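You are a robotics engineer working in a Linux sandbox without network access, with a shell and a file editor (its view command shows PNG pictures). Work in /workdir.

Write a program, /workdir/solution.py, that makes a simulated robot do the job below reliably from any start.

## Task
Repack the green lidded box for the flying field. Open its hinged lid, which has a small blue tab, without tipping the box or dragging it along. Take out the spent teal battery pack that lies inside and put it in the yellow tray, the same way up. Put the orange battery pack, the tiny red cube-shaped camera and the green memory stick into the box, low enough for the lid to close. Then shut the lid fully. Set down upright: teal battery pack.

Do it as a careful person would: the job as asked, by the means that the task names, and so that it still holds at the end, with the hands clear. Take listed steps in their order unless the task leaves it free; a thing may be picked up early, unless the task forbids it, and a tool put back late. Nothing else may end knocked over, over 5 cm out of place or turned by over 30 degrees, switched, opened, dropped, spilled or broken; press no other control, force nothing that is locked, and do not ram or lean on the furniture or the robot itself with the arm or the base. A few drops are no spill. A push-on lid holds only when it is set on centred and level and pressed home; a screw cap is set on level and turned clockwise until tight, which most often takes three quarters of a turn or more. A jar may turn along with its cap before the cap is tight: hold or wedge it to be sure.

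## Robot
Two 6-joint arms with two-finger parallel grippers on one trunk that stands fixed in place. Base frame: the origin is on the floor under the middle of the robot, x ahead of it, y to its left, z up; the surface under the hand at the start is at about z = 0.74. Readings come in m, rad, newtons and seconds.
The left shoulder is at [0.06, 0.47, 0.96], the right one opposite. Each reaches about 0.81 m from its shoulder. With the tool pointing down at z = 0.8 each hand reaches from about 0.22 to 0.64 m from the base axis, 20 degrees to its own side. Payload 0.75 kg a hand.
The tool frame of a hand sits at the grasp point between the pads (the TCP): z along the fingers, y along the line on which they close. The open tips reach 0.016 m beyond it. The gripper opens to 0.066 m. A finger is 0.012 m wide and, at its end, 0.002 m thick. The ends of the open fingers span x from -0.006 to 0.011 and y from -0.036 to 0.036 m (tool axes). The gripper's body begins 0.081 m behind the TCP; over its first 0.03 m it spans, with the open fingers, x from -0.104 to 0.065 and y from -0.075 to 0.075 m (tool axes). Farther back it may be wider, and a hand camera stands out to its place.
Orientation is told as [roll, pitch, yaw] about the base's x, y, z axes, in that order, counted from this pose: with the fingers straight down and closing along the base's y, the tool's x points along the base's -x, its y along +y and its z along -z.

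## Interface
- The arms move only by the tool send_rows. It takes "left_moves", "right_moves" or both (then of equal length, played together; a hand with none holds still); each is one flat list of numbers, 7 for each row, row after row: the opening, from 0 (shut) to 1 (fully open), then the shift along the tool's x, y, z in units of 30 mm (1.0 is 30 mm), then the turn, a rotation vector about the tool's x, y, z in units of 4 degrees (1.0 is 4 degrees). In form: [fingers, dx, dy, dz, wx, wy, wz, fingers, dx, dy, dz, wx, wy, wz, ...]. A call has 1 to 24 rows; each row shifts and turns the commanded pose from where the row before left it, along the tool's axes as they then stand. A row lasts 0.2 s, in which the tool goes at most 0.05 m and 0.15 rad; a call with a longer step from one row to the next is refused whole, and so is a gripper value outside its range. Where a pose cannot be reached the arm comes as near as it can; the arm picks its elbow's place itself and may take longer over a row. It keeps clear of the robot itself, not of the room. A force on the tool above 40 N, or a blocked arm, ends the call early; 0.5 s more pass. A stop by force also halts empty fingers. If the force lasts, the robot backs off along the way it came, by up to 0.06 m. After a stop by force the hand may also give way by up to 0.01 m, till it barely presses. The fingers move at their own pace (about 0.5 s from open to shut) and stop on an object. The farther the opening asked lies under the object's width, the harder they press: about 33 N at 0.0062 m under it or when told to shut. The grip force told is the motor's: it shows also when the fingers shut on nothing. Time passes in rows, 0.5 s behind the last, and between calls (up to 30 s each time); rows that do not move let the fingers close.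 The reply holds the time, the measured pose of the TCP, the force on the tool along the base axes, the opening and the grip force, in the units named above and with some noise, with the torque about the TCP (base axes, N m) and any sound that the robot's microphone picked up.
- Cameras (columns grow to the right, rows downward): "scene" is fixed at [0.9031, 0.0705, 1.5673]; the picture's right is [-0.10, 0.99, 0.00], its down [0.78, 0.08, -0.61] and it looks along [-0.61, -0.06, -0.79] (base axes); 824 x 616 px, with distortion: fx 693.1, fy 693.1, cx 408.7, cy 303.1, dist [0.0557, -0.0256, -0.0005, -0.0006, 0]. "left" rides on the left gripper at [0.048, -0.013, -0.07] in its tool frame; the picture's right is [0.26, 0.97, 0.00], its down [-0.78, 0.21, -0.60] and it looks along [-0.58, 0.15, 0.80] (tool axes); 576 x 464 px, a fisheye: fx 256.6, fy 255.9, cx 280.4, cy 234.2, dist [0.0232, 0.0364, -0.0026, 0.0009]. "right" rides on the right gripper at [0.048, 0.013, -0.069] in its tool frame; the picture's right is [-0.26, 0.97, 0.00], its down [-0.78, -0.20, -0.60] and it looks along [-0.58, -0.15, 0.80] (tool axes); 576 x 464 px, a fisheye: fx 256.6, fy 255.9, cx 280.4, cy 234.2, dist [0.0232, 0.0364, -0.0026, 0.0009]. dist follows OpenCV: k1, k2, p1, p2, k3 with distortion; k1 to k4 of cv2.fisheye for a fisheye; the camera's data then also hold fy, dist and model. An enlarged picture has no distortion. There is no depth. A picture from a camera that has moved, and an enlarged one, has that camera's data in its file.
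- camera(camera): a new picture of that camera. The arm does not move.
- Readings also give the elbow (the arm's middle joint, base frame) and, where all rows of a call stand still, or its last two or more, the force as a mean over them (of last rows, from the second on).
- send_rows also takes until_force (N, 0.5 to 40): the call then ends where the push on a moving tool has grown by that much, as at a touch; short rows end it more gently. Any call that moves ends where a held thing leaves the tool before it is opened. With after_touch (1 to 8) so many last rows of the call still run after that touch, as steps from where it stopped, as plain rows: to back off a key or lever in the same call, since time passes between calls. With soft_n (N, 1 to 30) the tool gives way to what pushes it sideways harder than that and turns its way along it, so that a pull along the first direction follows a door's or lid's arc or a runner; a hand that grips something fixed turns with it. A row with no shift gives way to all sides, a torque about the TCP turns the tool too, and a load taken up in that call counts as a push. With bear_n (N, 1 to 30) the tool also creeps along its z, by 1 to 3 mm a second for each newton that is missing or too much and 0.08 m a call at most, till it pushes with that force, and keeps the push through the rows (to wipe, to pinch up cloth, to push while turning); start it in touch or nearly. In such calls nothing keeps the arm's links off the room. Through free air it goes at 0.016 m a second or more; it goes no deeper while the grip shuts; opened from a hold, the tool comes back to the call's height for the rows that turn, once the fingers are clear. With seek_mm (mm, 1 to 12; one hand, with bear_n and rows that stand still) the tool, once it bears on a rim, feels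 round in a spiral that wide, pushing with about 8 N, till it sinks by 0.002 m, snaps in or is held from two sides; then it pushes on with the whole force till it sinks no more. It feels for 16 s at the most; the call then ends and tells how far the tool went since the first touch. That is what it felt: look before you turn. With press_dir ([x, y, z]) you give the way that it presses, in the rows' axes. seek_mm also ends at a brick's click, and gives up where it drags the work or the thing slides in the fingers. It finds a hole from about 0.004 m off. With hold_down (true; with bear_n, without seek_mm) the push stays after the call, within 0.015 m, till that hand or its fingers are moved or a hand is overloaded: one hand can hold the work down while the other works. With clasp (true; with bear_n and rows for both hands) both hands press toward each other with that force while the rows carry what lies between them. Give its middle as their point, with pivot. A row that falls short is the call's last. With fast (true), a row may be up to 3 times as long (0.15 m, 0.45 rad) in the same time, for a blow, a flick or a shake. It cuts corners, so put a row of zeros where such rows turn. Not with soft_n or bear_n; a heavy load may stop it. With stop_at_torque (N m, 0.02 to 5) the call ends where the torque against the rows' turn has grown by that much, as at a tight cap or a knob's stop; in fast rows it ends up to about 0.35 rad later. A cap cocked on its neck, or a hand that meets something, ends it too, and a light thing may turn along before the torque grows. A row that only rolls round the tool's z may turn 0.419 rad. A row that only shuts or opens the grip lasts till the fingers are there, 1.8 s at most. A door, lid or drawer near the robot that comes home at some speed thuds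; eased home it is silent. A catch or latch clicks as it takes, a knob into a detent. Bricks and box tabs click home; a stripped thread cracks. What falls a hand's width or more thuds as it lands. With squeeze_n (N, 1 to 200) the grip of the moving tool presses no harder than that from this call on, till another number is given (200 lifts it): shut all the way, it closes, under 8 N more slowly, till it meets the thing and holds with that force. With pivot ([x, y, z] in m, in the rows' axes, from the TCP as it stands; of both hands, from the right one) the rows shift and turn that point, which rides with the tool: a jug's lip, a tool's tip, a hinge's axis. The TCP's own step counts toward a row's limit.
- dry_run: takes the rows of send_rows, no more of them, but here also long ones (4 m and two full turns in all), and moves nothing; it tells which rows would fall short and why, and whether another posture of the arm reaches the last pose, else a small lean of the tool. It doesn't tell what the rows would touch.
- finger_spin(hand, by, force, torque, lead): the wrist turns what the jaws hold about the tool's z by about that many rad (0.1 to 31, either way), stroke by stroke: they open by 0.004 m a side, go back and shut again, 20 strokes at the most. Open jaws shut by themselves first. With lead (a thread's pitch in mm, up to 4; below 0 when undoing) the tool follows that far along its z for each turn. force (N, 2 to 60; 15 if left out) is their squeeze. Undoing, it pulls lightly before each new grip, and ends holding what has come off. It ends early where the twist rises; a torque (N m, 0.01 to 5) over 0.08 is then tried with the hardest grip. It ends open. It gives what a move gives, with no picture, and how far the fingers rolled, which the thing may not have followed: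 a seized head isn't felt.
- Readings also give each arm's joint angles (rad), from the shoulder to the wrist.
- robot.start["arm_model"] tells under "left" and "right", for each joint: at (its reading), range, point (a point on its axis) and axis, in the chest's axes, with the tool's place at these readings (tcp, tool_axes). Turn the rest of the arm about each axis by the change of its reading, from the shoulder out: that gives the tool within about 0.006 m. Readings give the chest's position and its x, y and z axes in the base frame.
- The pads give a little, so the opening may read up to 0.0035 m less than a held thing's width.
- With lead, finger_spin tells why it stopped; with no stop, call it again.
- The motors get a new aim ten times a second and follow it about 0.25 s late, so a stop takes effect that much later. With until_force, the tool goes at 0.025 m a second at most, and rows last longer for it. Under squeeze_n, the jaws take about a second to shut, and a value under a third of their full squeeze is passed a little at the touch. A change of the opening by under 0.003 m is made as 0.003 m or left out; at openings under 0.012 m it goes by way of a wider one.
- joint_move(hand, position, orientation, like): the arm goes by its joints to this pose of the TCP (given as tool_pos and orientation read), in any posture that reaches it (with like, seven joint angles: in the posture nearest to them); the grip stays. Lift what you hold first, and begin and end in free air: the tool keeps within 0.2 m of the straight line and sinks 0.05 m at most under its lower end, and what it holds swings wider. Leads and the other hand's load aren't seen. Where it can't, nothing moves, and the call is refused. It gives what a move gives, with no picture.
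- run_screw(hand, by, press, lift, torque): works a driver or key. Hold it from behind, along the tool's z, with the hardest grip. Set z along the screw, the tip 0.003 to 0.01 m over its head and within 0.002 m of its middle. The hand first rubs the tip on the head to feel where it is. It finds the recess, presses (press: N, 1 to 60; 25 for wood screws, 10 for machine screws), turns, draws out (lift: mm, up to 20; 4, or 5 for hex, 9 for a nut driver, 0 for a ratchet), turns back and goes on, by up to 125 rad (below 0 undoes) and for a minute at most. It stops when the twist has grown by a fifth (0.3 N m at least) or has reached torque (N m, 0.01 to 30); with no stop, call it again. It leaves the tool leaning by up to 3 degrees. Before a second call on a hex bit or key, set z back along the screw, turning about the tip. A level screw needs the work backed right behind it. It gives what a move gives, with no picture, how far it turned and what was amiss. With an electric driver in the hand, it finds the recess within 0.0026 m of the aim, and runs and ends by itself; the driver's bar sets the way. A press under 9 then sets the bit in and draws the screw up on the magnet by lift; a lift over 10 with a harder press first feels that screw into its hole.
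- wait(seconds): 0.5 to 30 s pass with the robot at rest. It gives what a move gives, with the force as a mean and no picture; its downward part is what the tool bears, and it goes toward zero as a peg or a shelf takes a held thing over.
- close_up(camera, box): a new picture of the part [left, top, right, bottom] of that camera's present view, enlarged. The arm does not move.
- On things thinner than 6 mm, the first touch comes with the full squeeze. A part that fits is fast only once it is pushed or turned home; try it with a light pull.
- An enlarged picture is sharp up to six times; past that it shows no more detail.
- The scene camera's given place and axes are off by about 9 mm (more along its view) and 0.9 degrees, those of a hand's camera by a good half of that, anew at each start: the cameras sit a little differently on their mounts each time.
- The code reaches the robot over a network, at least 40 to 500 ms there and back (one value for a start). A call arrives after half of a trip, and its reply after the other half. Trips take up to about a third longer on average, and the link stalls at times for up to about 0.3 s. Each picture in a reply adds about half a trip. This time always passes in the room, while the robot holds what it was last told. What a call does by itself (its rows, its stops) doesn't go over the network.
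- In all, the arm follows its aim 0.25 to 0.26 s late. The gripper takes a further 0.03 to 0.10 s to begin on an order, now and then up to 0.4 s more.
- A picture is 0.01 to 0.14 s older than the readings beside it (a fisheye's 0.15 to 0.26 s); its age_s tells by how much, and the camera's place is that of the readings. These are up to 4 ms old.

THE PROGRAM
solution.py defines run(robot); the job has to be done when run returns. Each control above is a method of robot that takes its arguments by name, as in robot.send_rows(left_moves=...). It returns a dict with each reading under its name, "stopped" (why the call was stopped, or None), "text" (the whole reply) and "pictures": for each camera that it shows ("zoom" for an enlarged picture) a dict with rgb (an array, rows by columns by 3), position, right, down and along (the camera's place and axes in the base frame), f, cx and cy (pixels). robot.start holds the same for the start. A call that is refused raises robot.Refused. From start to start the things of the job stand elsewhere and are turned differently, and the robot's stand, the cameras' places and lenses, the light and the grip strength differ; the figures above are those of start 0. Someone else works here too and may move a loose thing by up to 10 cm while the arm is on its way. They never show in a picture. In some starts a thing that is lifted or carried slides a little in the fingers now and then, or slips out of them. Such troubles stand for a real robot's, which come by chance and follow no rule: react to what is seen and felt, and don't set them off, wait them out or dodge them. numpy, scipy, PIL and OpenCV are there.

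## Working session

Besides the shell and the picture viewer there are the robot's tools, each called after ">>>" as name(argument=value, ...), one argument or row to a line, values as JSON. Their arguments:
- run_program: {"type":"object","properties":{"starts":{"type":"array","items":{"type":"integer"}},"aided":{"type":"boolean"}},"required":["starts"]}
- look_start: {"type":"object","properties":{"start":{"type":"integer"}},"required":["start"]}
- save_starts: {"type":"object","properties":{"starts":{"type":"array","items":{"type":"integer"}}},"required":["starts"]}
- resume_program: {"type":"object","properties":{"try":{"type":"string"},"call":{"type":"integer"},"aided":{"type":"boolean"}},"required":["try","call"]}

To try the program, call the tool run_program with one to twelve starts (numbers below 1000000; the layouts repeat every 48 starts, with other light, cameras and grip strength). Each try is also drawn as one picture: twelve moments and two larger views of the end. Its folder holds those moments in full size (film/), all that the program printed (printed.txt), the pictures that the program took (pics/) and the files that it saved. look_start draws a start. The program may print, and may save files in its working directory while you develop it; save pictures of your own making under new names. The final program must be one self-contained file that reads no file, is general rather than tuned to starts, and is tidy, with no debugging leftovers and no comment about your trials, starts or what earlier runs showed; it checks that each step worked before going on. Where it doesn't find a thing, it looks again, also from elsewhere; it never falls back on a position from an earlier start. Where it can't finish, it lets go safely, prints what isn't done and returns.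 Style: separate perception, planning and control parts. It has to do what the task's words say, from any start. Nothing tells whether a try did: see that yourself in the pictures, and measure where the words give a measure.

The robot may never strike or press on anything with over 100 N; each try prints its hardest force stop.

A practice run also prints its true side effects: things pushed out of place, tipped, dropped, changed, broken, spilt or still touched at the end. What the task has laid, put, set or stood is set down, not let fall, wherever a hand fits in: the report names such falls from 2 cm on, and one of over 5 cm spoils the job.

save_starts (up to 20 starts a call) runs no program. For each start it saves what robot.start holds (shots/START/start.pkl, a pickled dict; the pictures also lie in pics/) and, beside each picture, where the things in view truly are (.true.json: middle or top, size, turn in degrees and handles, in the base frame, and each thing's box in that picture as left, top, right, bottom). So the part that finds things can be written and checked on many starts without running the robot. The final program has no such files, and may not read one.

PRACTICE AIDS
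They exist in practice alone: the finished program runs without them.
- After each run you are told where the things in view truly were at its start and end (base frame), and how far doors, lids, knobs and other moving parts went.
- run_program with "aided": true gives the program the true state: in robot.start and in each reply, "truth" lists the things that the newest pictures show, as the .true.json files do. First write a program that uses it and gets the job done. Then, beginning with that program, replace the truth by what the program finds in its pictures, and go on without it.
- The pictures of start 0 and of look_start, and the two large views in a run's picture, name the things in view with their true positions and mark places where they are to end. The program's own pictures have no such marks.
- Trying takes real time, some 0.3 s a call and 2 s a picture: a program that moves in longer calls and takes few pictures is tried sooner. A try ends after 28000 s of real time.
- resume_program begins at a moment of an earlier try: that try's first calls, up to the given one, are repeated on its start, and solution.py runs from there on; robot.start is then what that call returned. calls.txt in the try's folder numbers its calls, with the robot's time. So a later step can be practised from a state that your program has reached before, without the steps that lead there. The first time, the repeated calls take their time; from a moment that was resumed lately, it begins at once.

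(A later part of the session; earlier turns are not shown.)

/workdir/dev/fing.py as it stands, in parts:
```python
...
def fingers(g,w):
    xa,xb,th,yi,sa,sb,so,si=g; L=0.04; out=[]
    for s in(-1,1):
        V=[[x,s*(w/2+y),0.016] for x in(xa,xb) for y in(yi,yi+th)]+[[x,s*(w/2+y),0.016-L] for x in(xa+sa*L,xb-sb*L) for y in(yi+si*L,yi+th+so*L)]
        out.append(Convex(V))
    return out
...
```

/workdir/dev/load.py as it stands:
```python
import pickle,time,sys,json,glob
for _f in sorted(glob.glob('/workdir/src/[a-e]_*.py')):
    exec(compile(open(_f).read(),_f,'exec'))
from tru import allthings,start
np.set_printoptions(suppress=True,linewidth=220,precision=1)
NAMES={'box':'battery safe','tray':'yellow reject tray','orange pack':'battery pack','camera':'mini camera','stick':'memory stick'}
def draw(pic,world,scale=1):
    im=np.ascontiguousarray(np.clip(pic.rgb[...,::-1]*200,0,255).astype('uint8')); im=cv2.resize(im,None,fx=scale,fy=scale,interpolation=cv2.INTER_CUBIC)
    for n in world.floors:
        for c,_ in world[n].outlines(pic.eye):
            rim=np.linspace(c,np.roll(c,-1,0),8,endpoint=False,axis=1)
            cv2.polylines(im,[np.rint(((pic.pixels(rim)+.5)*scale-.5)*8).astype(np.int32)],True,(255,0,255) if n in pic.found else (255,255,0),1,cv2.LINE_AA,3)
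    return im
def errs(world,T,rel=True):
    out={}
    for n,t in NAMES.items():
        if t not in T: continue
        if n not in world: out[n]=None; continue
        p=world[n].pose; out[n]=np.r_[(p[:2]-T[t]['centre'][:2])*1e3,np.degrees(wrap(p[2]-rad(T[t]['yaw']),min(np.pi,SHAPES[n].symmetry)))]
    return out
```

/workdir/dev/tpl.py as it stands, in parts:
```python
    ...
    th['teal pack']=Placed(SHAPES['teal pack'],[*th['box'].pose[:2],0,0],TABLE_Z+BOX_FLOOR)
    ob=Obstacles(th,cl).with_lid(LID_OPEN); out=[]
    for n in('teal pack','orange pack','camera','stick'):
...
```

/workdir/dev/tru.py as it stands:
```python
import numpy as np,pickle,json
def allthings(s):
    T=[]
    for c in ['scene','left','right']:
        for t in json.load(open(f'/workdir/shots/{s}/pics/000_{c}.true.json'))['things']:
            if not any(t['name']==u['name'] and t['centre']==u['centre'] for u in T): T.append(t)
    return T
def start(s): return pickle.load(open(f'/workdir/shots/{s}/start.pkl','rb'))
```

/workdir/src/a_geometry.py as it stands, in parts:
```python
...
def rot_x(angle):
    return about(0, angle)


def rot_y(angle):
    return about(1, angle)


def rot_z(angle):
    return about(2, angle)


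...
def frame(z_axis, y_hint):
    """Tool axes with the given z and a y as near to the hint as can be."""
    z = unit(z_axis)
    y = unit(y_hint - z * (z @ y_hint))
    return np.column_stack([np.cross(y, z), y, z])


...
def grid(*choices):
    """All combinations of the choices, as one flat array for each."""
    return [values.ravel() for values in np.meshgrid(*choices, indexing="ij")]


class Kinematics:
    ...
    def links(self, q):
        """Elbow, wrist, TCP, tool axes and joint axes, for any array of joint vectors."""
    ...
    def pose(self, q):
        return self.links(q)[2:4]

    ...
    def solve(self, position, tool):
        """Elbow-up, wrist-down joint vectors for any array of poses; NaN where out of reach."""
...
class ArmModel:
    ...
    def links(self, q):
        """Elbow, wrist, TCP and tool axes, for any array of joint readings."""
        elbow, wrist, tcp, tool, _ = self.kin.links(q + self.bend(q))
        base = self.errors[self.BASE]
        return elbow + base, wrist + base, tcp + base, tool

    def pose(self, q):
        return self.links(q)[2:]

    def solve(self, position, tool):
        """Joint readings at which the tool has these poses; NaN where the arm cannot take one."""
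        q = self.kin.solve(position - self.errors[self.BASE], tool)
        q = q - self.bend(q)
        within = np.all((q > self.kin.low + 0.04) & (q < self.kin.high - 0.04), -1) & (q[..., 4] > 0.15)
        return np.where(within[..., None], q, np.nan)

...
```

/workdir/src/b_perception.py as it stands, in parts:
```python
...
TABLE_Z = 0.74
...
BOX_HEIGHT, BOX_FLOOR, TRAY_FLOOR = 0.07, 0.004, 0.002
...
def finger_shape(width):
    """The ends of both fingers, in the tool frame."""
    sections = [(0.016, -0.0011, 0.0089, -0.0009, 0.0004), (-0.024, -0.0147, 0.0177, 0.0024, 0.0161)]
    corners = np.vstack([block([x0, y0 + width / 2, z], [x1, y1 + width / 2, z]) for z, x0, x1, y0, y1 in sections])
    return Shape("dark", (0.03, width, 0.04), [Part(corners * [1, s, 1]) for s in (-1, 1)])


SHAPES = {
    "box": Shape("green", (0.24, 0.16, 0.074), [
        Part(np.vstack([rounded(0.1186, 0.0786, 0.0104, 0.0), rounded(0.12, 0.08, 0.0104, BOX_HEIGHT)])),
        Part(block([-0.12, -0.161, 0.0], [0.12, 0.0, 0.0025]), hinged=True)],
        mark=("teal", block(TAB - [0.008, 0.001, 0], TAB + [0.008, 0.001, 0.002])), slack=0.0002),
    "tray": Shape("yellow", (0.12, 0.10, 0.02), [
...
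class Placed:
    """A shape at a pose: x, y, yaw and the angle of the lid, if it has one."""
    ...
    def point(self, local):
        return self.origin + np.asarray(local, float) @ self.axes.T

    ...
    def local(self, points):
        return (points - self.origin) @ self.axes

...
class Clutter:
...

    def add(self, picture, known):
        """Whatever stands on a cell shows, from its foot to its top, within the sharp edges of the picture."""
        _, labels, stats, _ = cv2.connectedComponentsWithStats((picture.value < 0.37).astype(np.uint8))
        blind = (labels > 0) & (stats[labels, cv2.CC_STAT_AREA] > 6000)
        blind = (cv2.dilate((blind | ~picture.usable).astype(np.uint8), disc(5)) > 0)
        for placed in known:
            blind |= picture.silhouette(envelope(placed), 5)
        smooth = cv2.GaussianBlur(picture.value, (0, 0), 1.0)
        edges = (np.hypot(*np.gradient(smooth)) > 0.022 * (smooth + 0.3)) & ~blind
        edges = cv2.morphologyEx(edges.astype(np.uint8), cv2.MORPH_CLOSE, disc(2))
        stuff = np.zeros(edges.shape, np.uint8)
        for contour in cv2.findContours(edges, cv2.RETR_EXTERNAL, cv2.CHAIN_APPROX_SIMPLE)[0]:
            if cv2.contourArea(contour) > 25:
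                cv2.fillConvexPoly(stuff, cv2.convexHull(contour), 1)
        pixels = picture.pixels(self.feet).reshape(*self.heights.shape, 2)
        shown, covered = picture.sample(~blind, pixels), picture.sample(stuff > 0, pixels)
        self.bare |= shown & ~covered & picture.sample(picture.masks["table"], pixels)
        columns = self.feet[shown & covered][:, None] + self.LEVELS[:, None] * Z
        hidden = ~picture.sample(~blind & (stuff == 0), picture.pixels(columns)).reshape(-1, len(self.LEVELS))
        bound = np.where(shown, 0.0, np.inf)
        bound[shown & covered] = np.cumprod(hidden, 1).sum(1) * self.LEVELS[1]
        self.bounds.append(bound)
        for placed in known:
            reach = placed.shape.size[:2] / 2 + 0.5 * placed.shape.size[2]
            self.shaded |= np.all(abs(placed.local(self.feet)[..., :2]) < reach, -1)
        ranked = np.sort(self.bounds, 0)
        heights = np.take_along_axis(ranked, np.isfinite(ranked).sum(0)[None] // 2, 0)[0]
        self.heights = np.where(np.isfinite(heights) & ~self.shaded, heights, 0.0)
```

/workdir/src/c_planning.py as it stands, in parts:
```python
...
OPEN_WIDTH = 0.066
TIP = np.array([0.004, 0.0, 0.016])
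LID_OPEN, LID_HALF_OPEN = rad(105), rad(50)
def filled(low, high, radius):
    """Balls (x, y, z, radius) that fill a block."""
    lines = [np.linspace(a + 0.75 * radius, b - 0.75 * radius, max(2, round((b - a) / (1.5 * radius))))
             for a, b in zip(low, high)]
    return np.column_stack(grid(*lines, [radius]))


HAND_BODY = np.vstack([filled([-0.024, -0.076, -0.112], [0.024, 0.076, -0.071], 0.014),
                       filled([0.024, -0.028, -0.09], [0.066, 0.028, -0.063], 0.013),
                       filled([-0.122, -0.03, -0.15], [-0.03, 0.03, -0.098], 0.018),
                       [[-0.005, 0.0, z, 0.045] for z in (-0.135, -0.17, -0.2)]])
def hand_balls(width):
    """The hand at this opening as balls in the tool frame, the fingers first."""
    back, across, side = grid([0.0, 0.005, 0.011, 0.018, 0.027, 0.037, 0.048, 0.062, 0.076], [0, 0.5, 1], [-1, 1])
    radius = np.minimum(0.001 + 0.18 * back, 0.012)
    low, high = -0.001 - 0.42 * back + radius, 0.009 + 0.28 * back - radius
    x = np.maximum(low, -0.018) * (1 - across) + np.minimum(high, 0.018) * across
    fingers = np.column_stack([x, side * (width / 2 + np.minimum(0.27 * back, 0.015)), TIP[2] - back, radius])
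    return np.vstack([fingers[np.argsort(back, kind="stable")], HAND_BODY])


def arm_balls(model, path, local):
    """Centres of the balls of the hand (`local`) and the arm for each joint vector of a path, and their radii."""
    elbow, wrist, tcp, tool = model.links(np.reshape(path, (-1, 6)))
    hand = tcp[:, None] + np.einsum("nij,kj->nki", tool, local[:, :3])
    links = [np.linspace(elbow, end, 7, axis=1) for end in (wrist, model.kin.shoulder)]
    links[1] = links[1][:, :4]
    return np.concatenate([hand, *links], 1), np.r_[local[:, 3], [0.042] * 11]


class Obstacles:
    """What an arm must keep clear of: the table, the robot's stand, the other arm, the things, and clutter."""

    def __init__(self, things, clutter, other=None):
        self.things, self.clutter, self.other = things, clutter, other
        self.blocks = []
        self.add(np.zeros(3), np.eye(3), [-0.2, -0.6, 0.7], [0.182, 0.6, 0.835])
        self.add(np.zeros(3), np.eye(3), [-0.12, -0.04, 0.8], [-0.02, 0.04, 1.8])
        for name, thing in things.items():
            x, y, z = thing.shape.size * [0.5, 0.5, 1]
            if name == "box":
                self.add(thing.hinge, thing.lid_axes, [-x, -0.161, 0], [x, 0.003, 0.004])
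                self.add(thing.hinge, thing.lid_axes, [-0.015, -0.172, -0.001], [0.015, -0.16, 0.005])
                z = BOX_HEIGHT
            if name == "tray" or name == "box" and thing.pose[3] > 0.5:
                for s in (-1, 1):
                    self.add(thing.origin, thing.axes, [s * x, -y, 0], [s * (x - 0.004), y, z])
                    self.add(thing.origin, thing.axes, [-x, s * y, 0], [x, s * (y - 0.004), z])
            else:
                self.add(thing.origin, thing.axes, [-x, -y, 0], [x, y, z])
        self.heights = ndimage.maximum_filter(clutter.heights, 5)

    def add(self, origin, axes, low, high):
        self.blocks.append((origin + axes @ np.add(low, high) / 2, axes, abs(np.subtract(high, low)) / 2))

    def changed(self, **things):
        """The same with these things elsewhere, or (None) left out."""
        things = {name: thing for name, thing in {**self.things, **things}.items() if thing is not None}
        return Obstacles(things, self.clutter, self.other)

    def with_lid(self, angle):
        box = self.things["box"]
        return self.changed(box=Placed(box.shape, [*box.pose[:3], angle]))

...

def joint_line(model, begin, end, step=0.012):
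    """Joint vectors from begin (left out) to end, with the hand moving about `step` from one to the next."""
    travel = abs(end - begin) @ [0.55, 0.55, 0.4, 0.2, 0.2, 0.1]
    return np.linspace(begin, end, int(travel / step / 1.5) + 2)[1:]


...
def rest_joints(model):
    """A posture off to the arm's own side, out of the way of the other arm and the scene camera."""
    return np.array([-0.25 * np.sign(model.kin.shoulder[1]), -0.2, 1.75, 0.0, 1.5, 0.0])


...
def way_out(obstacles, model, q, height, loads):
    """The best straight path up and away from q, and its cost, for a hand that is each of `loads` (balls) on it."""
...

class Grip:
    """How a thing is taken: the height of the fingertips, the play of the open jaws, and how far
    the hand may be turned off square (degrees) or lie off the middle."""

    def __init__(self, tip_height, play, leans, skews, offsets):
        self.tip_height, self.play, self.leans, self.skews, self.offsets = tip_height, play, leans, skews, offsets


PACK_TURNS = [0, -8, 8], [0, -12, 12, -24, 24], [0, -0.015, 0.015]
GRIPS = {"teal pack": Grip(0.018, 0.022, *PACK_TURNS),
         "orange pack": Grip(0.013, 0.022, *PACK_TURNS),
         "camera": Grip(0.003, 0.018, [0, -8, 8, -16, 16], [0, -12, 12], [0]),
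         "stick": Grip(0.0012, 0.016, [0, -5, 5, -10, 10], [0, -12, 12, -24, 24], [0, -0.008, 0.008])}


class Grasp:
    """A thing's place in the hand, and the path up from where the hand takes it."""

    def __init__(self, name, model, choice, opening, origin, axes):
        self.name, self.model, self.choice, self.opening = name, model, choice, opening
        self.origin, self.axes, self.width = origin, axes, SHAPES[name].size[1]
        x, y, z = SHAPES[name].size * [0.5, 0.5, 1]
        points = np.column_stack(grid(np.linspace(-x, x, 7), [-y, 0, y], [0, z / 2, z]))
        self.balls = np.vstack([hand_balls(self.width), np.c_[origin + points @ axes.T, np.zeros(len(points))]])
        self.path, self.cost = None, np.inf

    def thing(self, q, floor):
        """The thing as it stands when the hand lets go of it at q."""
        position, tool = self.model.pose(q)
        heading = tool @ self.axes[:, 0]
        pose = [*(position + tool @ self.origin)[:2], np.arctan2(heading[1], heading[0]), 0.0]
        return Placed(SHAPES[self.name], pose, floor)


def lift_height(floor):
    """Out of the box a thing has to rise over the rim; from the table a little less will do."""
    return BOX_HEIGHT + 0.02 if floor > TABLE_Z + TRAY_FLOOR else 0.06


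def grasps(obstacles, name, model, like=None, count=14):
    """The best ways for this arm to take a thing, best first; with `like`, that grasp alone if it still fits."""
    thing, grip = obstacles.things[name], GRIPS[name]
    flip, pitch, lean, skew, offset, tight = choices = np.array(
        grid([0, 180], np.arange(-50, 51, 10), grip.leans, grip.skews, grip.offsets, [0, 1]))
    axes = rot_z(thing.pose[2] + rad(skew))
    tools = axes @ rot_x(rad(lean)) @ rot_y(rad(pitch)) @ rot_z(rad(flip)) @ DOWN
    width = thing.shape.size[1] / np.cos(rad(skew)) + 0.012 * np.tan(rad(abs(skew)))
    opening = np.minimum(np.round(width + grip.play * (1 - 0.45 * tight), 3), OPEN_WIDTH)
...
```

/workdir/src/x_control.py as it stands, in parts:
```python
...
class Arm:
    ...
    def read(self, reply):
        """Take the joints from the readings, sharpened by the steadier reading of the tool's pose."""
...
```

```bash
cd /workdir; python - <<'E'
s=open('src/c_planning.py').read()
s=s.replace("filled([-0.024, -0.076, -0.112], [0.024, 0.076, -0.071], 0.014)","filled([-0.024, -0.076, -0.112], [0.024, 0.076, -0.078], 0.013)")
s=s.replace("radius = np.minimum(0.001 + 0.18 * back, 0.012)","radius = np.minimum(0.001 + 0.16 * back, 0.011)")
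s=s.replace("np.minimum(0.27 * back, 0.015)","np.minimum(0.24 * back, 0.013)")
s=s.replace("return np.vstack([fingers[np.argsort(back, kind=\"stable\")], HAND_BODY])","return np.vstack([fingers, HAND_BODY])").replace("in the tool frame, the fingers first.","in the tool frame.")
a=s.index('class Grip:'); b=s.index('class Grasp:')
s=s[:a]+'''class Grip:
    """How a thing may be taken. Styles: height of the fingertips, play of the open jaws, price. The hand may
    lean across the thing or be skewed (degrees), and lie off its middle; it may be set down with a tilt."""

    def __init__(self, styles, leans, skews, offsets, tilts):
        self.styles, self.offsets = np.array(styles), offsets
        self.leans, self.skews, self.tilts = (sorted({*angles, *np.negative(angles)}) for angles in (leans, skews, tilts))


GRIPS = {
    "teal pack": Grip([(0.018, 0.022, 0), (0.026, 0.014, 1.5)], [0, 8], [0, 12, 24, 36], [0, -0.015, 0.015], [0]),
    "orange pack": Grip([(0.013, 0.022, 0), (0.016, 0.012, 1), (0.025, 0.01, 3)],
                        [0, 6, 12], [0, 12, 24], [0, -0.015, 0.015], [0, 10]),
    "camera": Grip([(0.003, 0.018, 0), (0.006, 0.01, 1.2)], [0, 8, 16, 24], [0, 12], [0], [0, 12, 24]),
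    "stick": Grip([(0.0012, 0.016, 0), (0.0012, 0.009, 1.2)], [0, 6, 12], [0, 12, 24, 36], [0, -0.008, 0.008], [0, 10, 20]),
}


'''+s[b:]
a=s.index('def grasps('); 
s=s[:a]+'''def cheapest(obstacles, model, q, prices, balls, least, count=500):
    """Indices of the usable joint vectors among those of lowest price, with their whole cost, best first."""
    reached = np.flatnonzero(np.isfinite(q).all(1) & np.isfinite(prices))
    reached = reached[np.argsort(prices[reached])]
    indices, costs = np.zeros(0, int), np.zeros(0)
    for first in range(0, len(reached), count):
        batch = reached[first:first + count]
        if len(costs) > 40 and np.sort(costs)[40] < prices[batch[0]]:
            break
        cost = prices[batch] + obstacles.cost(model, q[batch], balls, least)
        indices, costs = np.r_[indices, batch[np.isfinite(cost)]], np.r_[costs, cost[np.isfinite(cost)]]
    return indices[np.argsort(costs)], np.sort(costs)


def grasps(obstacles, name, model, like=None):
    """The best way for this arm to take a thing at each pitch of the hand, best first; with `like`,
    that grasp alone if it still fits."""
    thing, grip = obstacles.things[name], GRIPS[name]
    choices = np.array(grid([0, 180], np.arange(-50, 51, 10), grip.leans, grip.skews, grip.offsets,
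                            range(len(grip.styles)))) if like is None else like.choice[:, None]
    flip, pitch, lean, skew, offset, style = choices
    tip_height, play, price = grip.styles[style.astype(int)].T
    price = price + (pitch / 40) ** 2 + (1.7 * lean / max(grip.leans)) ** 2 + (skew / 18) ** 2 + (offset / 0.016) ** 2
    axes = rot_z(thing.pose[2] + rad(skew))
    tools = axes @ rot_x(rad(lean)) @ rot_y(rad(pitch)) @ rot_z(rad(flip)) @ DOWN
    width = thing.shape.size[1] / np.cos(rad(skew)) + 0.012 * np.tan(rad(abs(skew)))
    opening = np.minimum(np.round((width + play) / 0.002) * 0.002, OPEN_WIDTH)
    height = tip_height + 0.005 * abs(tools[:, 2, 0]) + opening / 2 * abs(tools[:, 2, 1])
    middles = thing.point(offset[:, None] * X)
    positions = middles + height[:, None] * Z - tools @ TIP
    q = model.solve(positions, tools)
    others, cost = obstacles.changed(**{name: None}), price.copy()
    for value in np.unique(opening):
        cost[opening == value] += others.cost(model, q[opening == value], hand_balls(value))
    found, tries = {}, {}
    for i in np.argsort(cost)[:np.isfinite(cost).sum()]:
        kind = flip[i], pitch[i]
        tries[kind] = tries.get(kind, 0) + 1
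        if tries[kind] > 4 or kind in found and found[kind].cost < cost[i] + 1:
            continue
        origin = middles[i] - offset[i] * axes[i, :, 0] - positions[i]
        grasp = Grasp(name, model, choices[:, i], opening[i], origin @ tools[i], tools[i].T @ axes[i])
        grasp.path, rest = way_out(others, model, q[i], lift_height(thing.floor), [hand_balls(opening[i]), grasp.balls])
        grasp.cost = price[i] + rest
        if grasp.cost < (found[kind].cost if kind in found else np.inf):
            found[kind] = grasp
    return sorted(found.values(), key=lambda grasp: grasp.cost)


class Spots:
    """Places where a thing may be set down: points on one floor, yaws, and a price for each."""

    def __init__(self, points, yaws, prices, upright=False):
        self.points, self.yaws, self.prices, self.upright = points, yaws, prices, upright
        self.floor = points[0, 2]


def spots_in_tray(tray):
    x, y, yaw = grid([0, -0.01, 0.01], [0, -0.01, 0.01], rad(np.arange(0, 360, 15)))
    points = tray.point(np.c_[x, y, 0 * x + TRAY_FLOOR])
    return Spots(points, tray.pose[2] + yaw, (x ** 2 + y ** 2) / 0.012 ** 2 + np.sin(yaw) ** 2, upright=True)


def spots_in_box(box, shoulder, far):
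    """A large thing goes `far` from the shoulder, to leave the handy places to the small ones."""
    x, y, yaw = grid(np.linspace(-0.09, 0.09, 13), np.linspace(-0.054, 0.054, 7), rad(np.arange(0, 360, 15)))
    points = box.point(np.c_[x, y, 0 * x + BOX_FLOOR])
    distance = np.linalg.norm(points - shoulder, axis=1)
    return Spots(points, box.pose[2] + yaw, 0.2 * np.sin(2 * yaw) ** 2 + far * (distance.max() - distance) / 0.1)


def spots_on_table(obstacles, name, shoulder):
    """Bare places with room round them where a thing lies handy for the arm at this shoulder."""
    clutter, size = obstacles.clutter, SHAPES[name].size
    bare = ndimage.binary_closing(clutter.bare & (clutter.heights == 0), iterations=2)
    points = clutter.feet[::3, ::3][ndimage.distance_transform_edt(bare)[::3, ::3] * clutter.CELL > size[1] / 2]
    room = points[:, 0] - 0.17
    for other, thing in obstacles.things.items():
        if other != name:
            beyond = np.maximum(abs(thing.local(points)[:, :2]) - thing.shape.size[:2] / 2, 0)
            room = np.minimum(room, np.linalg.norm(beyond, axis=1))
    reach = points - shoulder
    price = (np.maximum(np.hypot(reach[:, 0], reach[:, 1]) - 0.52, 0) / 0.04) ** 2
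    price += (np.maximum(0.065 - room, 0) / 0.015) ** 2 + (points[:, 1] / 0.15) ** 2
    index, yaw = grid(np.argsort(price)[:70], rad(np.arange(0, 360, 15)))
    askew = np.sin(yaw - np.arctan2(reach[index, 1], reach[index, 0])) ** 2
    return Spots(points[index], yaw, price[index] + 2 * askew, upright=True)


def placings(obstacles, grasp, spots, count=1):
    """The best ways to set a held thing down, each as the path up from there and its cost."""
    model, others, size = grasp.model, obstacles.changed(**{grasp.name: None}), SHAPES[grasp.name].size
    index, tilt = grid(range(len(spots.yaws)), rad([0] if spots.upright else GRIPS[grasp.name].tilts))
    tools = rot_z(spots.yaws[index]) @ rot_y(tilt) @ grasp.axes.T
    foot = SHAPES[grasp.name].parts[0].high[0] * abs(np.sin(tilt))
    q = model.solve(spots.points[index] + foot[:, None] * Z - tools @ grasp.origin, tools)
    loads = [grasp.balls, hand_balls(release_width(grasp))]
    price = spots.prices[index] + (foot / 0.004) ** 2 + ((q[:, 5] - grasp.path[0, 5]) / 4) ** 2
    indices, _ = cheapest(others, model, q, price, np.vstack([loads[0][len(loads[1]):], loads[1]]), 0.004)
    found, used = [], []
    for i in indices[:30 * count]:
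        if all(np.linalg.norm(spots.points[index[i]] - point) > 0.02 for point in used) or count == 1:
            path, rest = way_out(others, model, q[i], lift_height(spots.floor), loads)
            if path is not None:
                found.append((path, price[i] + rest))
                used.append(spots.points[index[i]])
        if len(found) == count + 2:
            break
    return sorted(found, key=lambda placing: placing[1])[:count]


def release_width(grasp):
    return grasp.width + 0.011


class Transfer:
    """A grasp, and the spots to which it is to take a thing; `staged` if these are only on the way."""

    def __init__(self, grasp, spots, cost, staged=False):
        self.grasp, self.spots, self.cost, self.staged = grasp, spots, cost, staged


def direct_transfer(obstacles, options, spots_for):
    """Of these grasps, the one that serves best to take a thing and set it on one of the spots."""
    best = Transfer(None, None, np.inf)
    for grasp in sorted(options, key=lambda grasp: grasp.cost):
        if grasp.cost + 1.5 > best.cost:
            break
        spots = spots_for(grasp.model)
        for _, cost in placings(obstacles, grasp, spots):
            if grasp.cost + cost < best.cost:
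                best = Transfer(grasp, spots, grasp.cost + cost)
    return best


def staged_transfer(obstacles, later, options, models, spots_for):
    """The best move of a thing to a spot on the table from which, among the `later` obstacles, it can go on."""
    best = Transfer(None, None, np.inf)
    for second in sorted(models, key=lambda model: np.linalg.norm(spots_for(model).points - model.kin.shoulder, axis=1).mean()):
        if not options or best.grasp:
            break
        name = options[0].name
        first = direct_transfer(obstacles, options, lambda _: spots_on_table(obstacles, name, second.kin.shoulder))
        for path, cost in placings(obstacles, first.grasp, first.spots, 3) if first.grasp else []:
            thing = first.grasp.thing(path[0], TABLE_Z)
            then = later.changed(**{name: thing})
            cost += first.grasp.cost + direct_transfer(then, grasps(then, name, second), spots_for).cost
            if cost < best.cost:
                spot = Spots(thing.origin[None], thing.pose[2:3], np.zeros(1), upright=True)
                best = Transfer(first.grasp, spot, cost, staged=True)
            if best.cost < first.cost + 6:
                break
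    return best


def best_transfer(obstacles, name, models, spots_for):
    """The next move that brings a thing to one of the spots: at one go or, where that is awkward, by a stage."""
    options = [grasp for model in models for grasp in grasps(obstacles, name, model)]
    direct = direct_transfer(obstacles, options, spots_for)
    if direct.cost < 8 + min([grasp.cost for grasp in options], default=0):
        return direct
    staged = staged_transfer(obstacles, obstacles, options, models, spots_for)
    return staged if staged.cost + 4 < direct.cost else direct
'''
open('src/c_planning.py','w').write(s)
s=open('dev/tpl.py').read()
a=s.index("    ob=Obstacles(th,cl)")
s=s[:a]+'''    ob=Obstacles(th,cl); out=[]
    def spf(n): return (lambda m:spots_in_tray(th['tray'])) if n=='teal pack' else (lambda m:spots_in_box(th['box'],m.kin.shoulder,n=='orange pack'))
    def do(t,n):
        global ob
        g=t.grasp; path,pc=placings(ob,g,t.spots)[0]; ob=ob.changed(**{n:g.thing(path[0],t.spots.floor)})
        return '%s%.0f+%.0f p%d l%d s%d y%d'%(g.model.side[0],g.cost,pc,*g.choice[1:4],g.choice[5])
    for n in('orange pack','camera','stick'):
        later=ob.with_lid(LID_OPEN); c=min([g.cost for m in M.values() for g in grasps(later,n,m)],default=99)
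        if c>6:
            now=[g for m in M.values() for g in grasps(ob,n,m)]
            if now and min(g.cost for g in now)<c-3:
                t=staged_transfer(ob,later.changed(**{'teal pack':None}),now,M.values(),spf(n)); out.append('PRE '+n[:2]+' %.0f '%c+(do(t,n) if t.grasp else 'NONE'))
    ob=ob.with_lid(LID_OPEN)
    for n in('teal pack','orange pack','camera','stick'):
        o=n[:2]
        for k in range(3):
            t=best_transfer(ob,n,M.values(),spf(n))
            if t.grasp is None: o+=' NONE'+''.join(' %s%d'%(k[0],len(grasps(ob,n,m))) for k,m in M.items()); break
            o+=' '+do(t,n)
            if not t.staged: break
            o+=' >'
        out.append(o)
    print(s,'%.0fs'%(time.time()-t0),' | '.join(out),flush=True)
'''
open('dev/tpl.py','w').write(s)
E
cd dev; export OMP_NUM_THREADS=1; (python tpl.py $(seq 0 23) > /tmp/a.txt 2>&1 &  python tpl.py $(seq 24 47) > /tmp/b.txt 2>&1; wait); cat /tmp/a.txt /tmp/b.txt
```

```text
Still running in the background as job /tmp/bash_jobs.1000/adff8c618e1a (pid 4281).
```

```bash
cat /tmp/bash_jobs.1000/adff8c618e1a/rc 2>/dev/null; cat /tmp/a.txt /tmp/b.txt; ps aux | grep tpl | head -3
```

```text
0
0 118s te r3+1 p-30 l0 s12 y0 | or l1+3 p-30 l0 s12 y0 | ca l2+0 p30 l16 s-12 y0 > r4+5 p-40 l24 s12 y0 | st l1+0 p10 l0 s12 y0 > r5+8 p50 l6 s0 y0
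1 9s te l5+3 p-50 l0 s12 y1 | or l2+1 p0 l6 s0 y1 | ca l0+0 p10 l0 s0 y0 | st l1+2 p-10 l0 s12 y0
2 58s te r2+0 p-30 l0 s12 y0 | or r11+1 p-20 l-6 s0 y1 | ca r4+2 p-30 l16 s12 y0 | st NONE l16 r13
3 9s PRE st 99 r5+0 p0 l-6 s0 y0 | te r0+0 p0 l0 s0 y0 | or NONE l0 r0 | ca l7+2 p10 l24 s0 y1 | st r0+0 p0 l0 s0 y0
4 48s te r2+1 p-30 l0 s12 y0 | or r1+2 p-20 l0 s0 y0 | ca r5+3 p-10 l24 s12 y0 | st r10+5 p-40 l-12 s-36 y0
5 13s te r0+0 p-10 l0 s0 y0 | or r0+1 p0 l0 s0 y0 | ca l0+0 p0 l0 s0 y0 > r0+0 p10 l0 s0 y0 | st r0+2 p-20 l0 s0 y0
6 12s te r1+1 p-30 l0 s12 y0 | or r1+1 p30 l0 s-12 y0 | ca l1+0 p10 l8 s0 y0 | st r1+1 p-10 l-6 s0 y0
7 22s te r1+0 p-30 l0 s12 y0 | or r8+1 p20 l0 s0 y0 | ca l1+4 p20 l0 s0 y0 | st r4+2 p30 l6 s-24 y0
8 18s te r1+1 p-30 l0 s0 y0 | or r3+2 p10 l-6 s0 y1 | ca r2+1 p40 l-8 s12 y0 | st r2+5 p50 l0 s0 y0
9 14s te l5+1 p-50 l0 s12 y1 | or l14+1 p-30 l-12 s-12 y1 | ca l2+0 p10 l-16 s-12 y0 | st l1+1 p0 l-6 s0 y0
10 32s te r1+0 p-30 l0 s12 y0 | or r1+1 p-30 l0 s0 y0 | ca l0+0 p0 l0 s0 y0 > r0+1 p0 l0 s0 y0 | st r1+8 p0 l0 s-12 y0
11 12s te r1+1 p-30 l0 s0 y0 | or r1+2 p-10 l0 s-12 y0 | ca r1+1 p10 l-8 s0 y0 | st r1+5 p-30 l0 s0 y0
12 24s te r1+0 p-30 l0 s0 y0 | or r0+1 p-20 l0 s0 y0 | ca l1+0 p-30 l-8 s0 y0 > r0+1 p10 l0 s0 y0 | st r1+4 p30 l0 s0 y0
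13 12s te r0+1 p-20 l0 s0 y0 | or r8+1 p10 l0 s0 y0 | ca r2+1 p20 l16 s-12 y0 | st r8+2 p-20 l0 s0 y0
14 9s te r0+1 p-20 l0 s0 y0 | or r5+1 p-20 l-6 s-12 y2 | ca l1+2 p-30 l0 s-12 y0 | st r3+1 p0 l-12 s0 y0
15 7s PRE st 10 l5+0 p10 l-12 s0 y0 | te r0+0 p-10 l0 s0 y0 | or r1+1 p-10 l0 s0 y1 | ca l1+2 p30 l0 s0 y0 | st l1+5 p0 l-6 s0 y0
16 20s te r2+2 p-30 l0 s12 y0 | or r1+2 p20 l0 s0 y0 | ca r1+5 p40 l0 s0 y0 | st NONE l15 r17
17 22s te r3+0 p-30 l0 s12 y0 | or r2+2 p30 l-6 s12 y0 | ca NONE l18 r14 | st NONE l20 r10
18 6s te l0+1 p-10 l0 s0 y0 > r0+0 p0 l0 s-12 y0 | or l0+2 p0 l0 s0 y0 | ca l0+1 p-10 l0 s0 y0 | st l1+4 p30 l0 s12 y0
19 5s te r0+1 p-20 l0 s0 y0 | or r1+1 p10 l0 s12 y0 | ca r0+1 p10 l0 s0 y0 | st r6+2 p-10 l-12 s-12 y1
20 21s te r0+1 p-10 l0 s0 y0 | or r8+1 p0 l0 s0 y0 | ca l1+0 p-30 l-8 s0 y0 > r2+0 p0 l-8 s12 y0 | st l1+0 p30 l0 s0 y0 > r5+1 p0 l6 s-24 y0
21 15s te r1+0 p-20 l0 s0 y0 | or r0+1 p-10 l0 s0 y0 | ca r3+1 p-50 l8 s12 y0 | st r2+4 p-30 l0 s12 y0
22 70s te r2+0 p-30 l0 s12 y0 | or l0+2 p10 l0 s0 y0 | ca l1+4 p30 l0 s0 y0 | st NONE l17 r8
23 56s te r4+1 p-30 l0 s12 y0 | or r1+2 p-30 l0 s0 y0 | ca l0+0 p0 l0 s0 y0 > r6+6 p-50 l16 s12 y0 | st NONE l17 r17
24 20s te r1+0 p-30 l0 s0 y0 | or r0+2 p-10 l0 s0 y0 | ca r1+1 p-40 l0 s0 y0 | st l11+1 p-40 l-12 s-24 y1 > r2+2 p20 l-6 s12 y0
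25 43s te r3+1 p-30 l0 s12 y0 | or r9+2 p-30 l0 s0 y0 | ca l0+0 p0 l0 s0 y0 > r1+4 p-20 l8 s0 y0 | st NONE l15 r18
26 50s te r1+1 p-30 l0 s0 y0 | or r0+2 p-10 l0 s0 y0 | ca l0+0 p0 l0 s0 y0 > r0+2 p0 l0 s0 y0 | st l1+0 p30 l0 s0 y0 > r1+4 p-30 l0 s12 y0
27 53s te r3+1 p-30 l0 s12 y0 | or r9+2 p30 l0 s0 y0 | ca l1+0 p0 l8 s0 y0 > r2+4 p-20 l16 s0 y0 | st NONE l15 r13
28 14s te r1+0 p-30 l0 s0 y0 | or r1+2 p10 l6 s0 y0 | ca r1+2 p20 l-8 s0 y0 | st r0+4 p-20 l0 s0 y0
29 14s te r1+1 p-20 l0 s0 y0 | or r5+1 p20 l-6 s0 y2 | ca r6+2 p50 l8 s12 y0 | st r1+2 p30 l0 s0 y0
30 24s te r4+1 p-30 l0 s12 y0 | or l1+1 p10 l0 s0 y0 | ca l9+4 p10 l-8 s-12 y0 | st l1+4 p-20 l-6 s-12 y0
31 9s te r0+2 p-20 l0 s0 y0 | or r0+1 p10 l0 s0 y0 | ca r3+1 p-40 l-16 s-12 y0 | st r6+3 p0 l-6 s36 y0
32 14s te r0+0 p-10 l0 s0 y0 | or r1+1 p-10 l0 s0 y0 | ca r1+0 p0 l8 s0 y0 | st r3+5 p-40 l0 s-24 y0
33 19s te r0+0 p-20 l0 s0 y0 | or r0+1 p0 l0 s0 y0 | ca r7+1 p50 l16 s-12 y1 | st r3+2 p-10 l0 s24 y0
34 13s te r0+1 p-20 l0 s0 y0 | or r1+1 p-10 l-6 s0 y0 | ca r2+1 p-40 l16 s0 y0 | st r0+2 p-20 l0 s0 y0
35 23s te r2+1 p-30 l0 s12 y0 | or r1+2 p-40 l0 s0 y0 | ca l2+1 p0 l-16 s-12 y0 | st l0+0 p10 l0 s0 y0 > r2+2 p20 l-6 s12 y0
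36 10s te r4+1 p-40 l0 s12 y1 | or r4+4 p40 l-6 s0 y1 | ca l9+0 p-10 l-8 s0 y0 | st l1+1 p10 l-6 s0 y0
37 32s te r3+0 p-40 l0 s12 y0 | or r7+2 p30 l-12 s12 y2 | ca l0+0 p0 l0 s0 y0 > r1+5 p10 l-8 s-12 y0 | st NONE l20 r14
38 19s te r0+1 p-10 l0 s0 y0 | or r3+1 p10 l6 s0 y1 | ca l0+0 p10 l0 s0 y0 > r0+0 p0 l8 s0 y0 | st r1+6 p0 l0 s12 y0
39 13s te l0+0 p-20 l0 s0 y0 > r2+1 p-20 l0 s0 y0 | or l11+1 p20 l6 s-12 y1 | ca l8+0 p0 l0 s0 y0 | st l2+1 p-10 l6 s0 y0
40 9s te r0+0 p0 l0 s0 y0 | or r5+1 p-10 l0 s0 y1 | ca r2+0 p-20 l-16 s0 y0 | st r2+0 p-10 l-6 s0 y0
41 14s te r1+1 p-30 l0 s0 y0 | or r0+2 p10 l0 s0 y0 | ca l0+0 p0 l0 s0 y0 > r0+2 p-10 l0 s0 y0 | st r2+2 p20 l-6 s12 y0
42 11s te r0+0 p-10 l0 s0 y0 | or r0+1 p0 l0 s0 y0 | ca r4+1 p20 l-24 s12 y0 | st r0+1 p0 l0 s0 y0
43 10s te r0+0 p0 l0 s0 y0 | or r3+0 p-10 l-6 s0 y1 | ca r4+0 p-30 l-16 s-12 y0 | st r6+1 p10 l6 s12 y0
44 6s te r0+0 p0 l0 s0 y0 | or r0+1 p0 l0 s0 y0 | ca r0+0 p0 l-8 s0 y0 | st r0+1 p10 l0 s0 y0
45 11s te r0+0 p-20 l0 s0 y0 | or r0+1 p0 l0 s0 y0 | ca l5+1 p-30 l-24 s-12 y0 > r1+0 p0 l-16 s0 y0 | st r3+3 p20 l0 s0 y0
46 9s te r1+1 p-30 l0 s12 y0 | or r4+1 p30 l-6 s24 y1 | ca l1+0 p-20 l8 s12 y0 > r0+1 p-10 l0 s0 y0 | st r4+4 p-10 l12 s-12 y0
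47 7s te r0+0 p-10 l0 s0 y0 | or r4+1 p-10 l-6 s12 y1 | ca r4+1 p-10 l-24 s-12 y0 | st r0+0 p-10 l0 s0 y0
agent     4420  0.0  0.0   4320  2616 ?        S    03:07   0:00 grep tpl
```

```bash
cd /workdir; python - <<'E'
s=open('src/c_planning.py').read()
a=s.index('def arm_balls('); b=s.index('def joint_line(')
s=s[:a]+'''def arm_balls(model, path, local):
    """Centres of the balls of the hand (`local`) and the arm for each joint vector of a path, and their radii."""
    elbow, wrist, tcp, tool = model.links(np.reshape(path, (-1, 6)))
    hand = tcp[:, None] + local[:, :3] @ np.swapaxes(tool, 1, 2)
    fore, upper = np.linspace(elbow, wrist, 6, axis=1), np.linspace(elbow, model.kin.shoulder, 6, axis=1)[:, 1:3]
    return np.concatenate([hand, fore, upper], 1), np.r_[local[:, 3], [0.045] * 8]


class Block:
    """An obstacle between two corners in a frame of its own; with `wall`, an open container."""

    def __init__(self, origin, axes, low, high, wall=None):
        self.middle, self.axes, self.wall = origin + axes @ np.add(low, high) / 2, axes, wall
        self.half = np.subtract(high, low) / 2
        self.extent = abs(axes) @ self.half

    def distance(self, points):
        beyond = abs((points - self.middle) @ self.axes) - self.half
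        side = np.maximum(beyond[:, 0], beyond[:, 1])
        np.maximum(beyond, 0, out=beyond)
        if self.wall:
            beyond[:, 0] += np.maximum(-side - self.wall, 0)
        return np.sqrt(np.einsum("ij,ij->i", beyond, beyond))


class Obstacles:
    """What an arm must keep clear of: the table, the robot's stand, the things, clutter and the other arm."""

    NEAR = 0.04
    WHOLE_HAND = np.array([[0, 0, -0.02, 0.05], [0, 0, -0.09, 0.085], [-0.07, 0, -0.125, 0.07]])

    def __init__(self, things, clutter, postures):
        self.things, self.clutter, self.postures = things, clutter, postures
        self.blocks = [Block(np.zeros(3), np.eye(3), [-0.2, -0.6, 0.7], [0.182, 0.6, 0.835]),
                       Block(np.zeros(3), np.eye(3), [-0.12, -0.04, 0.8], [-0.02, 0.04, 1.8])]
        for name, thing in things.items():
            x, y, z = thing.shape.size * [0.5, 0.5, 1]
            if name == "box":
                self.blocks += [Block(thing.hinge, thing.lid_axes, [-x, -0.161, 0], [x, 0.003, 0.004]),
                                Block(thing.hinge, thing.lid_axes, [-0.015, -0.172, -0.001], [0.015, -0.16, 0.005])]
                z = BOX_HEIGHT
            hollow = name == "tray" or name == "box" and thing.pose[3] > 0.5
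            self.blocks.append(Block(thing.origin, thing.axes, [-x, -y, 0], [x, y, z], 0.004 if hollow else None))
        self.arms = {model: arm_balls(model, q, self.WHOLE_HAND) for model, q in postures.items()}

    def changed(self, **things):
        """The same with these things elsewhere, or (None) left out."""
        things = {name: thing for name, thing in {**self.things, **things}.items() if thing is not None}
        return Obstacles(things, self.clutter, self.postures)

    def with_lid(self, angle):
        box = self.things["box"]
        return self.changed(box=Placed(box.shape, [*box.pose[:3], angle]))

    def clearance(self, model, path, balls, sink=0.0):
        """For each joint vector the least gap to an obstacle (up to NEAR), and the least height over clutter.
        The table counts as lower by `sink`."""
        centres, radii = arm_balls(model, path, balls)
        above = centres[..., 2] - radii - TABLE_Z
        gap = np.minimum((above + sink).min(1), self.NEAR)
        low, high = centres.min(0) - radii[:, None] - self.NEAR, centres.max(0) + radii[:, None] + self.NEAR
        for block in self.blocks:
            near = np.all((low < block.middle + block.extent) & (high > block.middle - block.extent), 1)
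            if near.any():
                distance = block.distance(centres[:, near].reshape(-1, 3)).reshape(len(centres), -1)
                gap = np.minimum(gap, (distance - radii[near]).min(1))
        for other, ((spots,), sizes) in self.arms.items():
            for spot, size in zip(spots, sizes + 0.02) if other is not model else ():
                near = np.all((low < spot + size) & (high > spot - size), 1)
                if near.any():
                    gap = np.minimum(gap, (np.linalg.norm(centres[:, near] - spot, axis=2) - radii[near]).min(1) - size)
        heights = self.clutter.height_at(centres)
        return gap, np.where(heights > 0, above - heights, 1.0).min(1)

    def cost(self, model, path, balls, least=0.001):
        """How awkward each joint vector is near the table: tight, over clutter, stretched or near a joint's limit.
        Infinite if it is out of reach or nearer than `least` to an obstacle."""
        path = np.reshape(path, (-1, 6))
        cost, usable = np.full(len(path), np.inf), np.flatnonzero(np.isfinite(path).all(1))
        if len(usable) > 30:
            usable = usable[self.clearance(model, path[usable], balls[::7], sink=0.016)[0] > least]
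        if len(usable):
            q = path[usable]
            gap, over = self.clearance(model, q, balls, sink=0.016)
            span = np.linalg.norm(model.links(q)[1] - model.kin.shoulder, axis=1)
            strains = [(0.013 - gap) / 0.005, np.minimum(0.005 - over, 0.02) / 0.007, (span - 0.55) / 0.03,
                       (0.45 - q[:, 4]) / 0.2, (abs(q[:, 5]) - 2.7) / 0.3, (abs(q[:, 3]) - 1.5) / 0.5]
            cost[usable] = np.where((gap > least) & (span < 0.601), (np.maximum(strains, 0) ** 2).sum(0), np.inf)
        return cost


'''+s[b:]
a=s.index('def spots_in_box('); b=s.index('def spots_on_table(')
s=s[:a]+'''def spots_in_box(box, name, waiting, shoulders):
    """While other things are `waiting`, a spot costs by the share of the floor within easy reach that it takes up."""
    x, y = grid(np.linspace(-0.09, 0.09, 13), np.linspace(-0.054, 0.054, 7))
    points = box.point(np.c_[x, y, 0 * x + BOX_FLOOR])
    front = min(shoulders, key=lambda shoulder: box.local(shoulder)[1])
    ease = np.clip((0.69 - np.linalg.norm((points - front)[:, :2], axis=1)) / 0.08, 0.01, 1)
    taken = np.exp(-(np.linalg.norm(points[:, None] - points, axis=2) / (SHAPES[name].size[0] / 2 + 0.025)) ** 2)
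    index, yaw = grid(range(len(points)), rad(np.arange(0, 360, 15)))
    price = 12 * min(waiting, 2) * (taken @ ease) / ease.sum()
    return Spots(points[index], box.pose[2] + yaw, price[index] - price.min() + 0.2 * np.sin(2 * yaw) ** 2)


'''+s[b:]
open('src/c_planning.py','w').write(s)
s=open('src/b_perception.py').read()
s=s.replace("self.heights = np.where(np.isfinite(heights) & ~self.shaded, heights, 0.0)","self.heights = ndimage.maximum_filter(np.where(np.isfinite(heights) & ~self.shaded, heights, 0.0), 3)")
s=s.replace('''    def add(self, picture, known):''','''    def height_at(self, points):
        cells = np.clip((points[..., :2] - self.LOW) / self.CELL, 0, np.array(self.heights.shape) - 1).astype(int)
        return self.heights[cells[..., 0], cells[..., 1]]

    def add(self, picture, known):''')
open('src/b_perception.py','w').write(s)
s=open('dev/tpl.py').read()
s=s.replace("ob=Obstacles(th,cl);","ob=Obstacles(th,cl,{m:rest_joints(m) for m in M.values()});").replace("spots_in_box(th['box'],m.kin.shoulder,n=='orange pack')","spots_in_box(th['box'],n,{'orange pack':2,'camera':1,'stick':0}[n],[k.kin.shoulder for k in M.values()])")
open('dev/tpl.py','w').write(s)
E
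rm -f /tmp/cl*.pkl; cd dev; export OMP_NUM_THREADS=1; (timeout 500 python tpl.py 0 2 3 4 16 17 > /tmp/a.txt 2>&1 & timeout 500 python tpl.py 22 23 25 27 37 38 > /tmp/b.txt 2>&1; wait); cat /tmp/a.txt /tmp/b.txt; python - <<'E'
from load import *
for s in (3,40,9,2,39):
    print(s,[(t['name'][:9],t['centre'][:2],t['yaw']) for t in allthings(s) if t['name'] in NAMES.values()])
E
```

```text
0 9s te r3+1 p-30 l0 s12 y0 | or r4+7 p-30 l-6 s-24 y0 | ca l2+8 p30 l16 s-12 y0 | st l2+4 p30 l-6 s12 y0
2 5s te r2+0 p-30 l0 s12 y0 | or r5+4 p-40 l-6 s0 y1 | ca l0+6 p-10 l0 s0 y0 | st l0+2 p-20 l0 s0 y0
3 2s PRE st 99 r5+0 p0 l-6 s0 y0 | te r0+0 p0 l0 s0 y0 | or NONE l0 r0 | ca l7+4 p10 l24 s0 y1 | st r0+0 p0 l0 s0 y0
4 5s te r2+1 p-30 l0 s12 y0 | or r2+4 p40 l0 s0 y0 | ca l1+6 p-30 l8 s12 y0 | st l0+6 p0 l0 s0 y0
16 4s te r2+2 p-30 l0 s12 y0 | or r2+4 p40 l0 s-12 y0 | ca r1+4 p30 l0 s0 y0 | st r0+2 p0 l0 s0 y0
17 5s te r3+0 p-30 l0 s12 y0 | or r1+6 p40 l0 s12 y0 | ca r1+6 p10 l-8 s0 y0 | st r6+6 p0 l-12 s-24 y0
22 9s te r2+0 p-30 l0 s12 y0 | or l1+8 p-30 l0 s12 y0 | ca l0+5 p0 l-8 s0 y0 | st l2+3 p-30 l6 s-12 y0
23 8s te r4+1 p-30 l0 s12 y0 | or r1+6 p-40 l0 s0 y0 | ca l0+0 p0 l0 s0 y0 > r1+7 p20 l0 s0 y0 | st r2+5 p40 l0 s-12 y0
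25 7s te r3+1 p-30 l0 s12 y0 | or r7+5 p-30 l12 s0 y2 | ca r1+4 p-30 l0 s0 y0 | st r1+2 p20 l0 s0 y0
27 6s te r3+1 p-30 l0 s12 y0 | or r9+6 p30 l0 s0 y0 | ca l2+7 p30 l8 s-12 y0 | st r1+4 p0 l-6 s0 y0
37 4s te r3+0 p-40 l0 s12 y0 | or r2+6 p-30 l0 s0 y0 | ca r2+5 p-20 l8 s0 y0 | st r1+3 p20 l0 s12 y0
38 4s te r0+1 p-10 l0 s0 y0 | or r1+6 p0 l0 s0 y0 | ca l0+0 p10 l0 s0 y0 > r0+2 p0 l8 s0 y0 | st r0+1 p10 l0 s0 y0
3 [('yellow re', [0.27, -0.253], -78.0), ('battery p', [0.216, -0.082], 100.0), ('battery s', [0.38, -0.05], 0.0), ('mini came', [0.202, 0.103], -180.0), ('memory st', [0.25, 0.068], -15.0)]
40 [('yellow re', [0.269, -0.322], 178.0), ('battery p', [0.235, -0.155], 90.0), ('battery s', [0.41, -0.164], 0.0), ('mini came', [0.34, 0.06], 147.0), ('memory st', [0.256, -0.007], -87.0)]
9 [('yellow re', [0.32, -0.148], 86.0), ('battery p', [0.303, 0.034], 87.0), ('battery s', [0.46, 0.081], 0.0), ('mini came', [0.306, 0.213], -132.0), ('memory st', [0.263, 0.259], -85.0)]
2 [('yellow re', [0.327, -0.278], -40.0), ('battery p', [0.344, -0.017], 84.0), ('battery s', [0.51, 0.011], 0.0), ('mini came', [0.287, 0.193], 115.0), ('memory st', [0.302, 0.078], -24.0)]
39 [('yellow re', [0.403, -0.134], 75.0), ('battery p', [0.345, 0.057], -95.0), ('battery s', [0.51, 0.085], 0.0), ('mini came', [0.286, 0.254], -4.0), ('memory st', [0.33, 0.18], -136.0)]
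```

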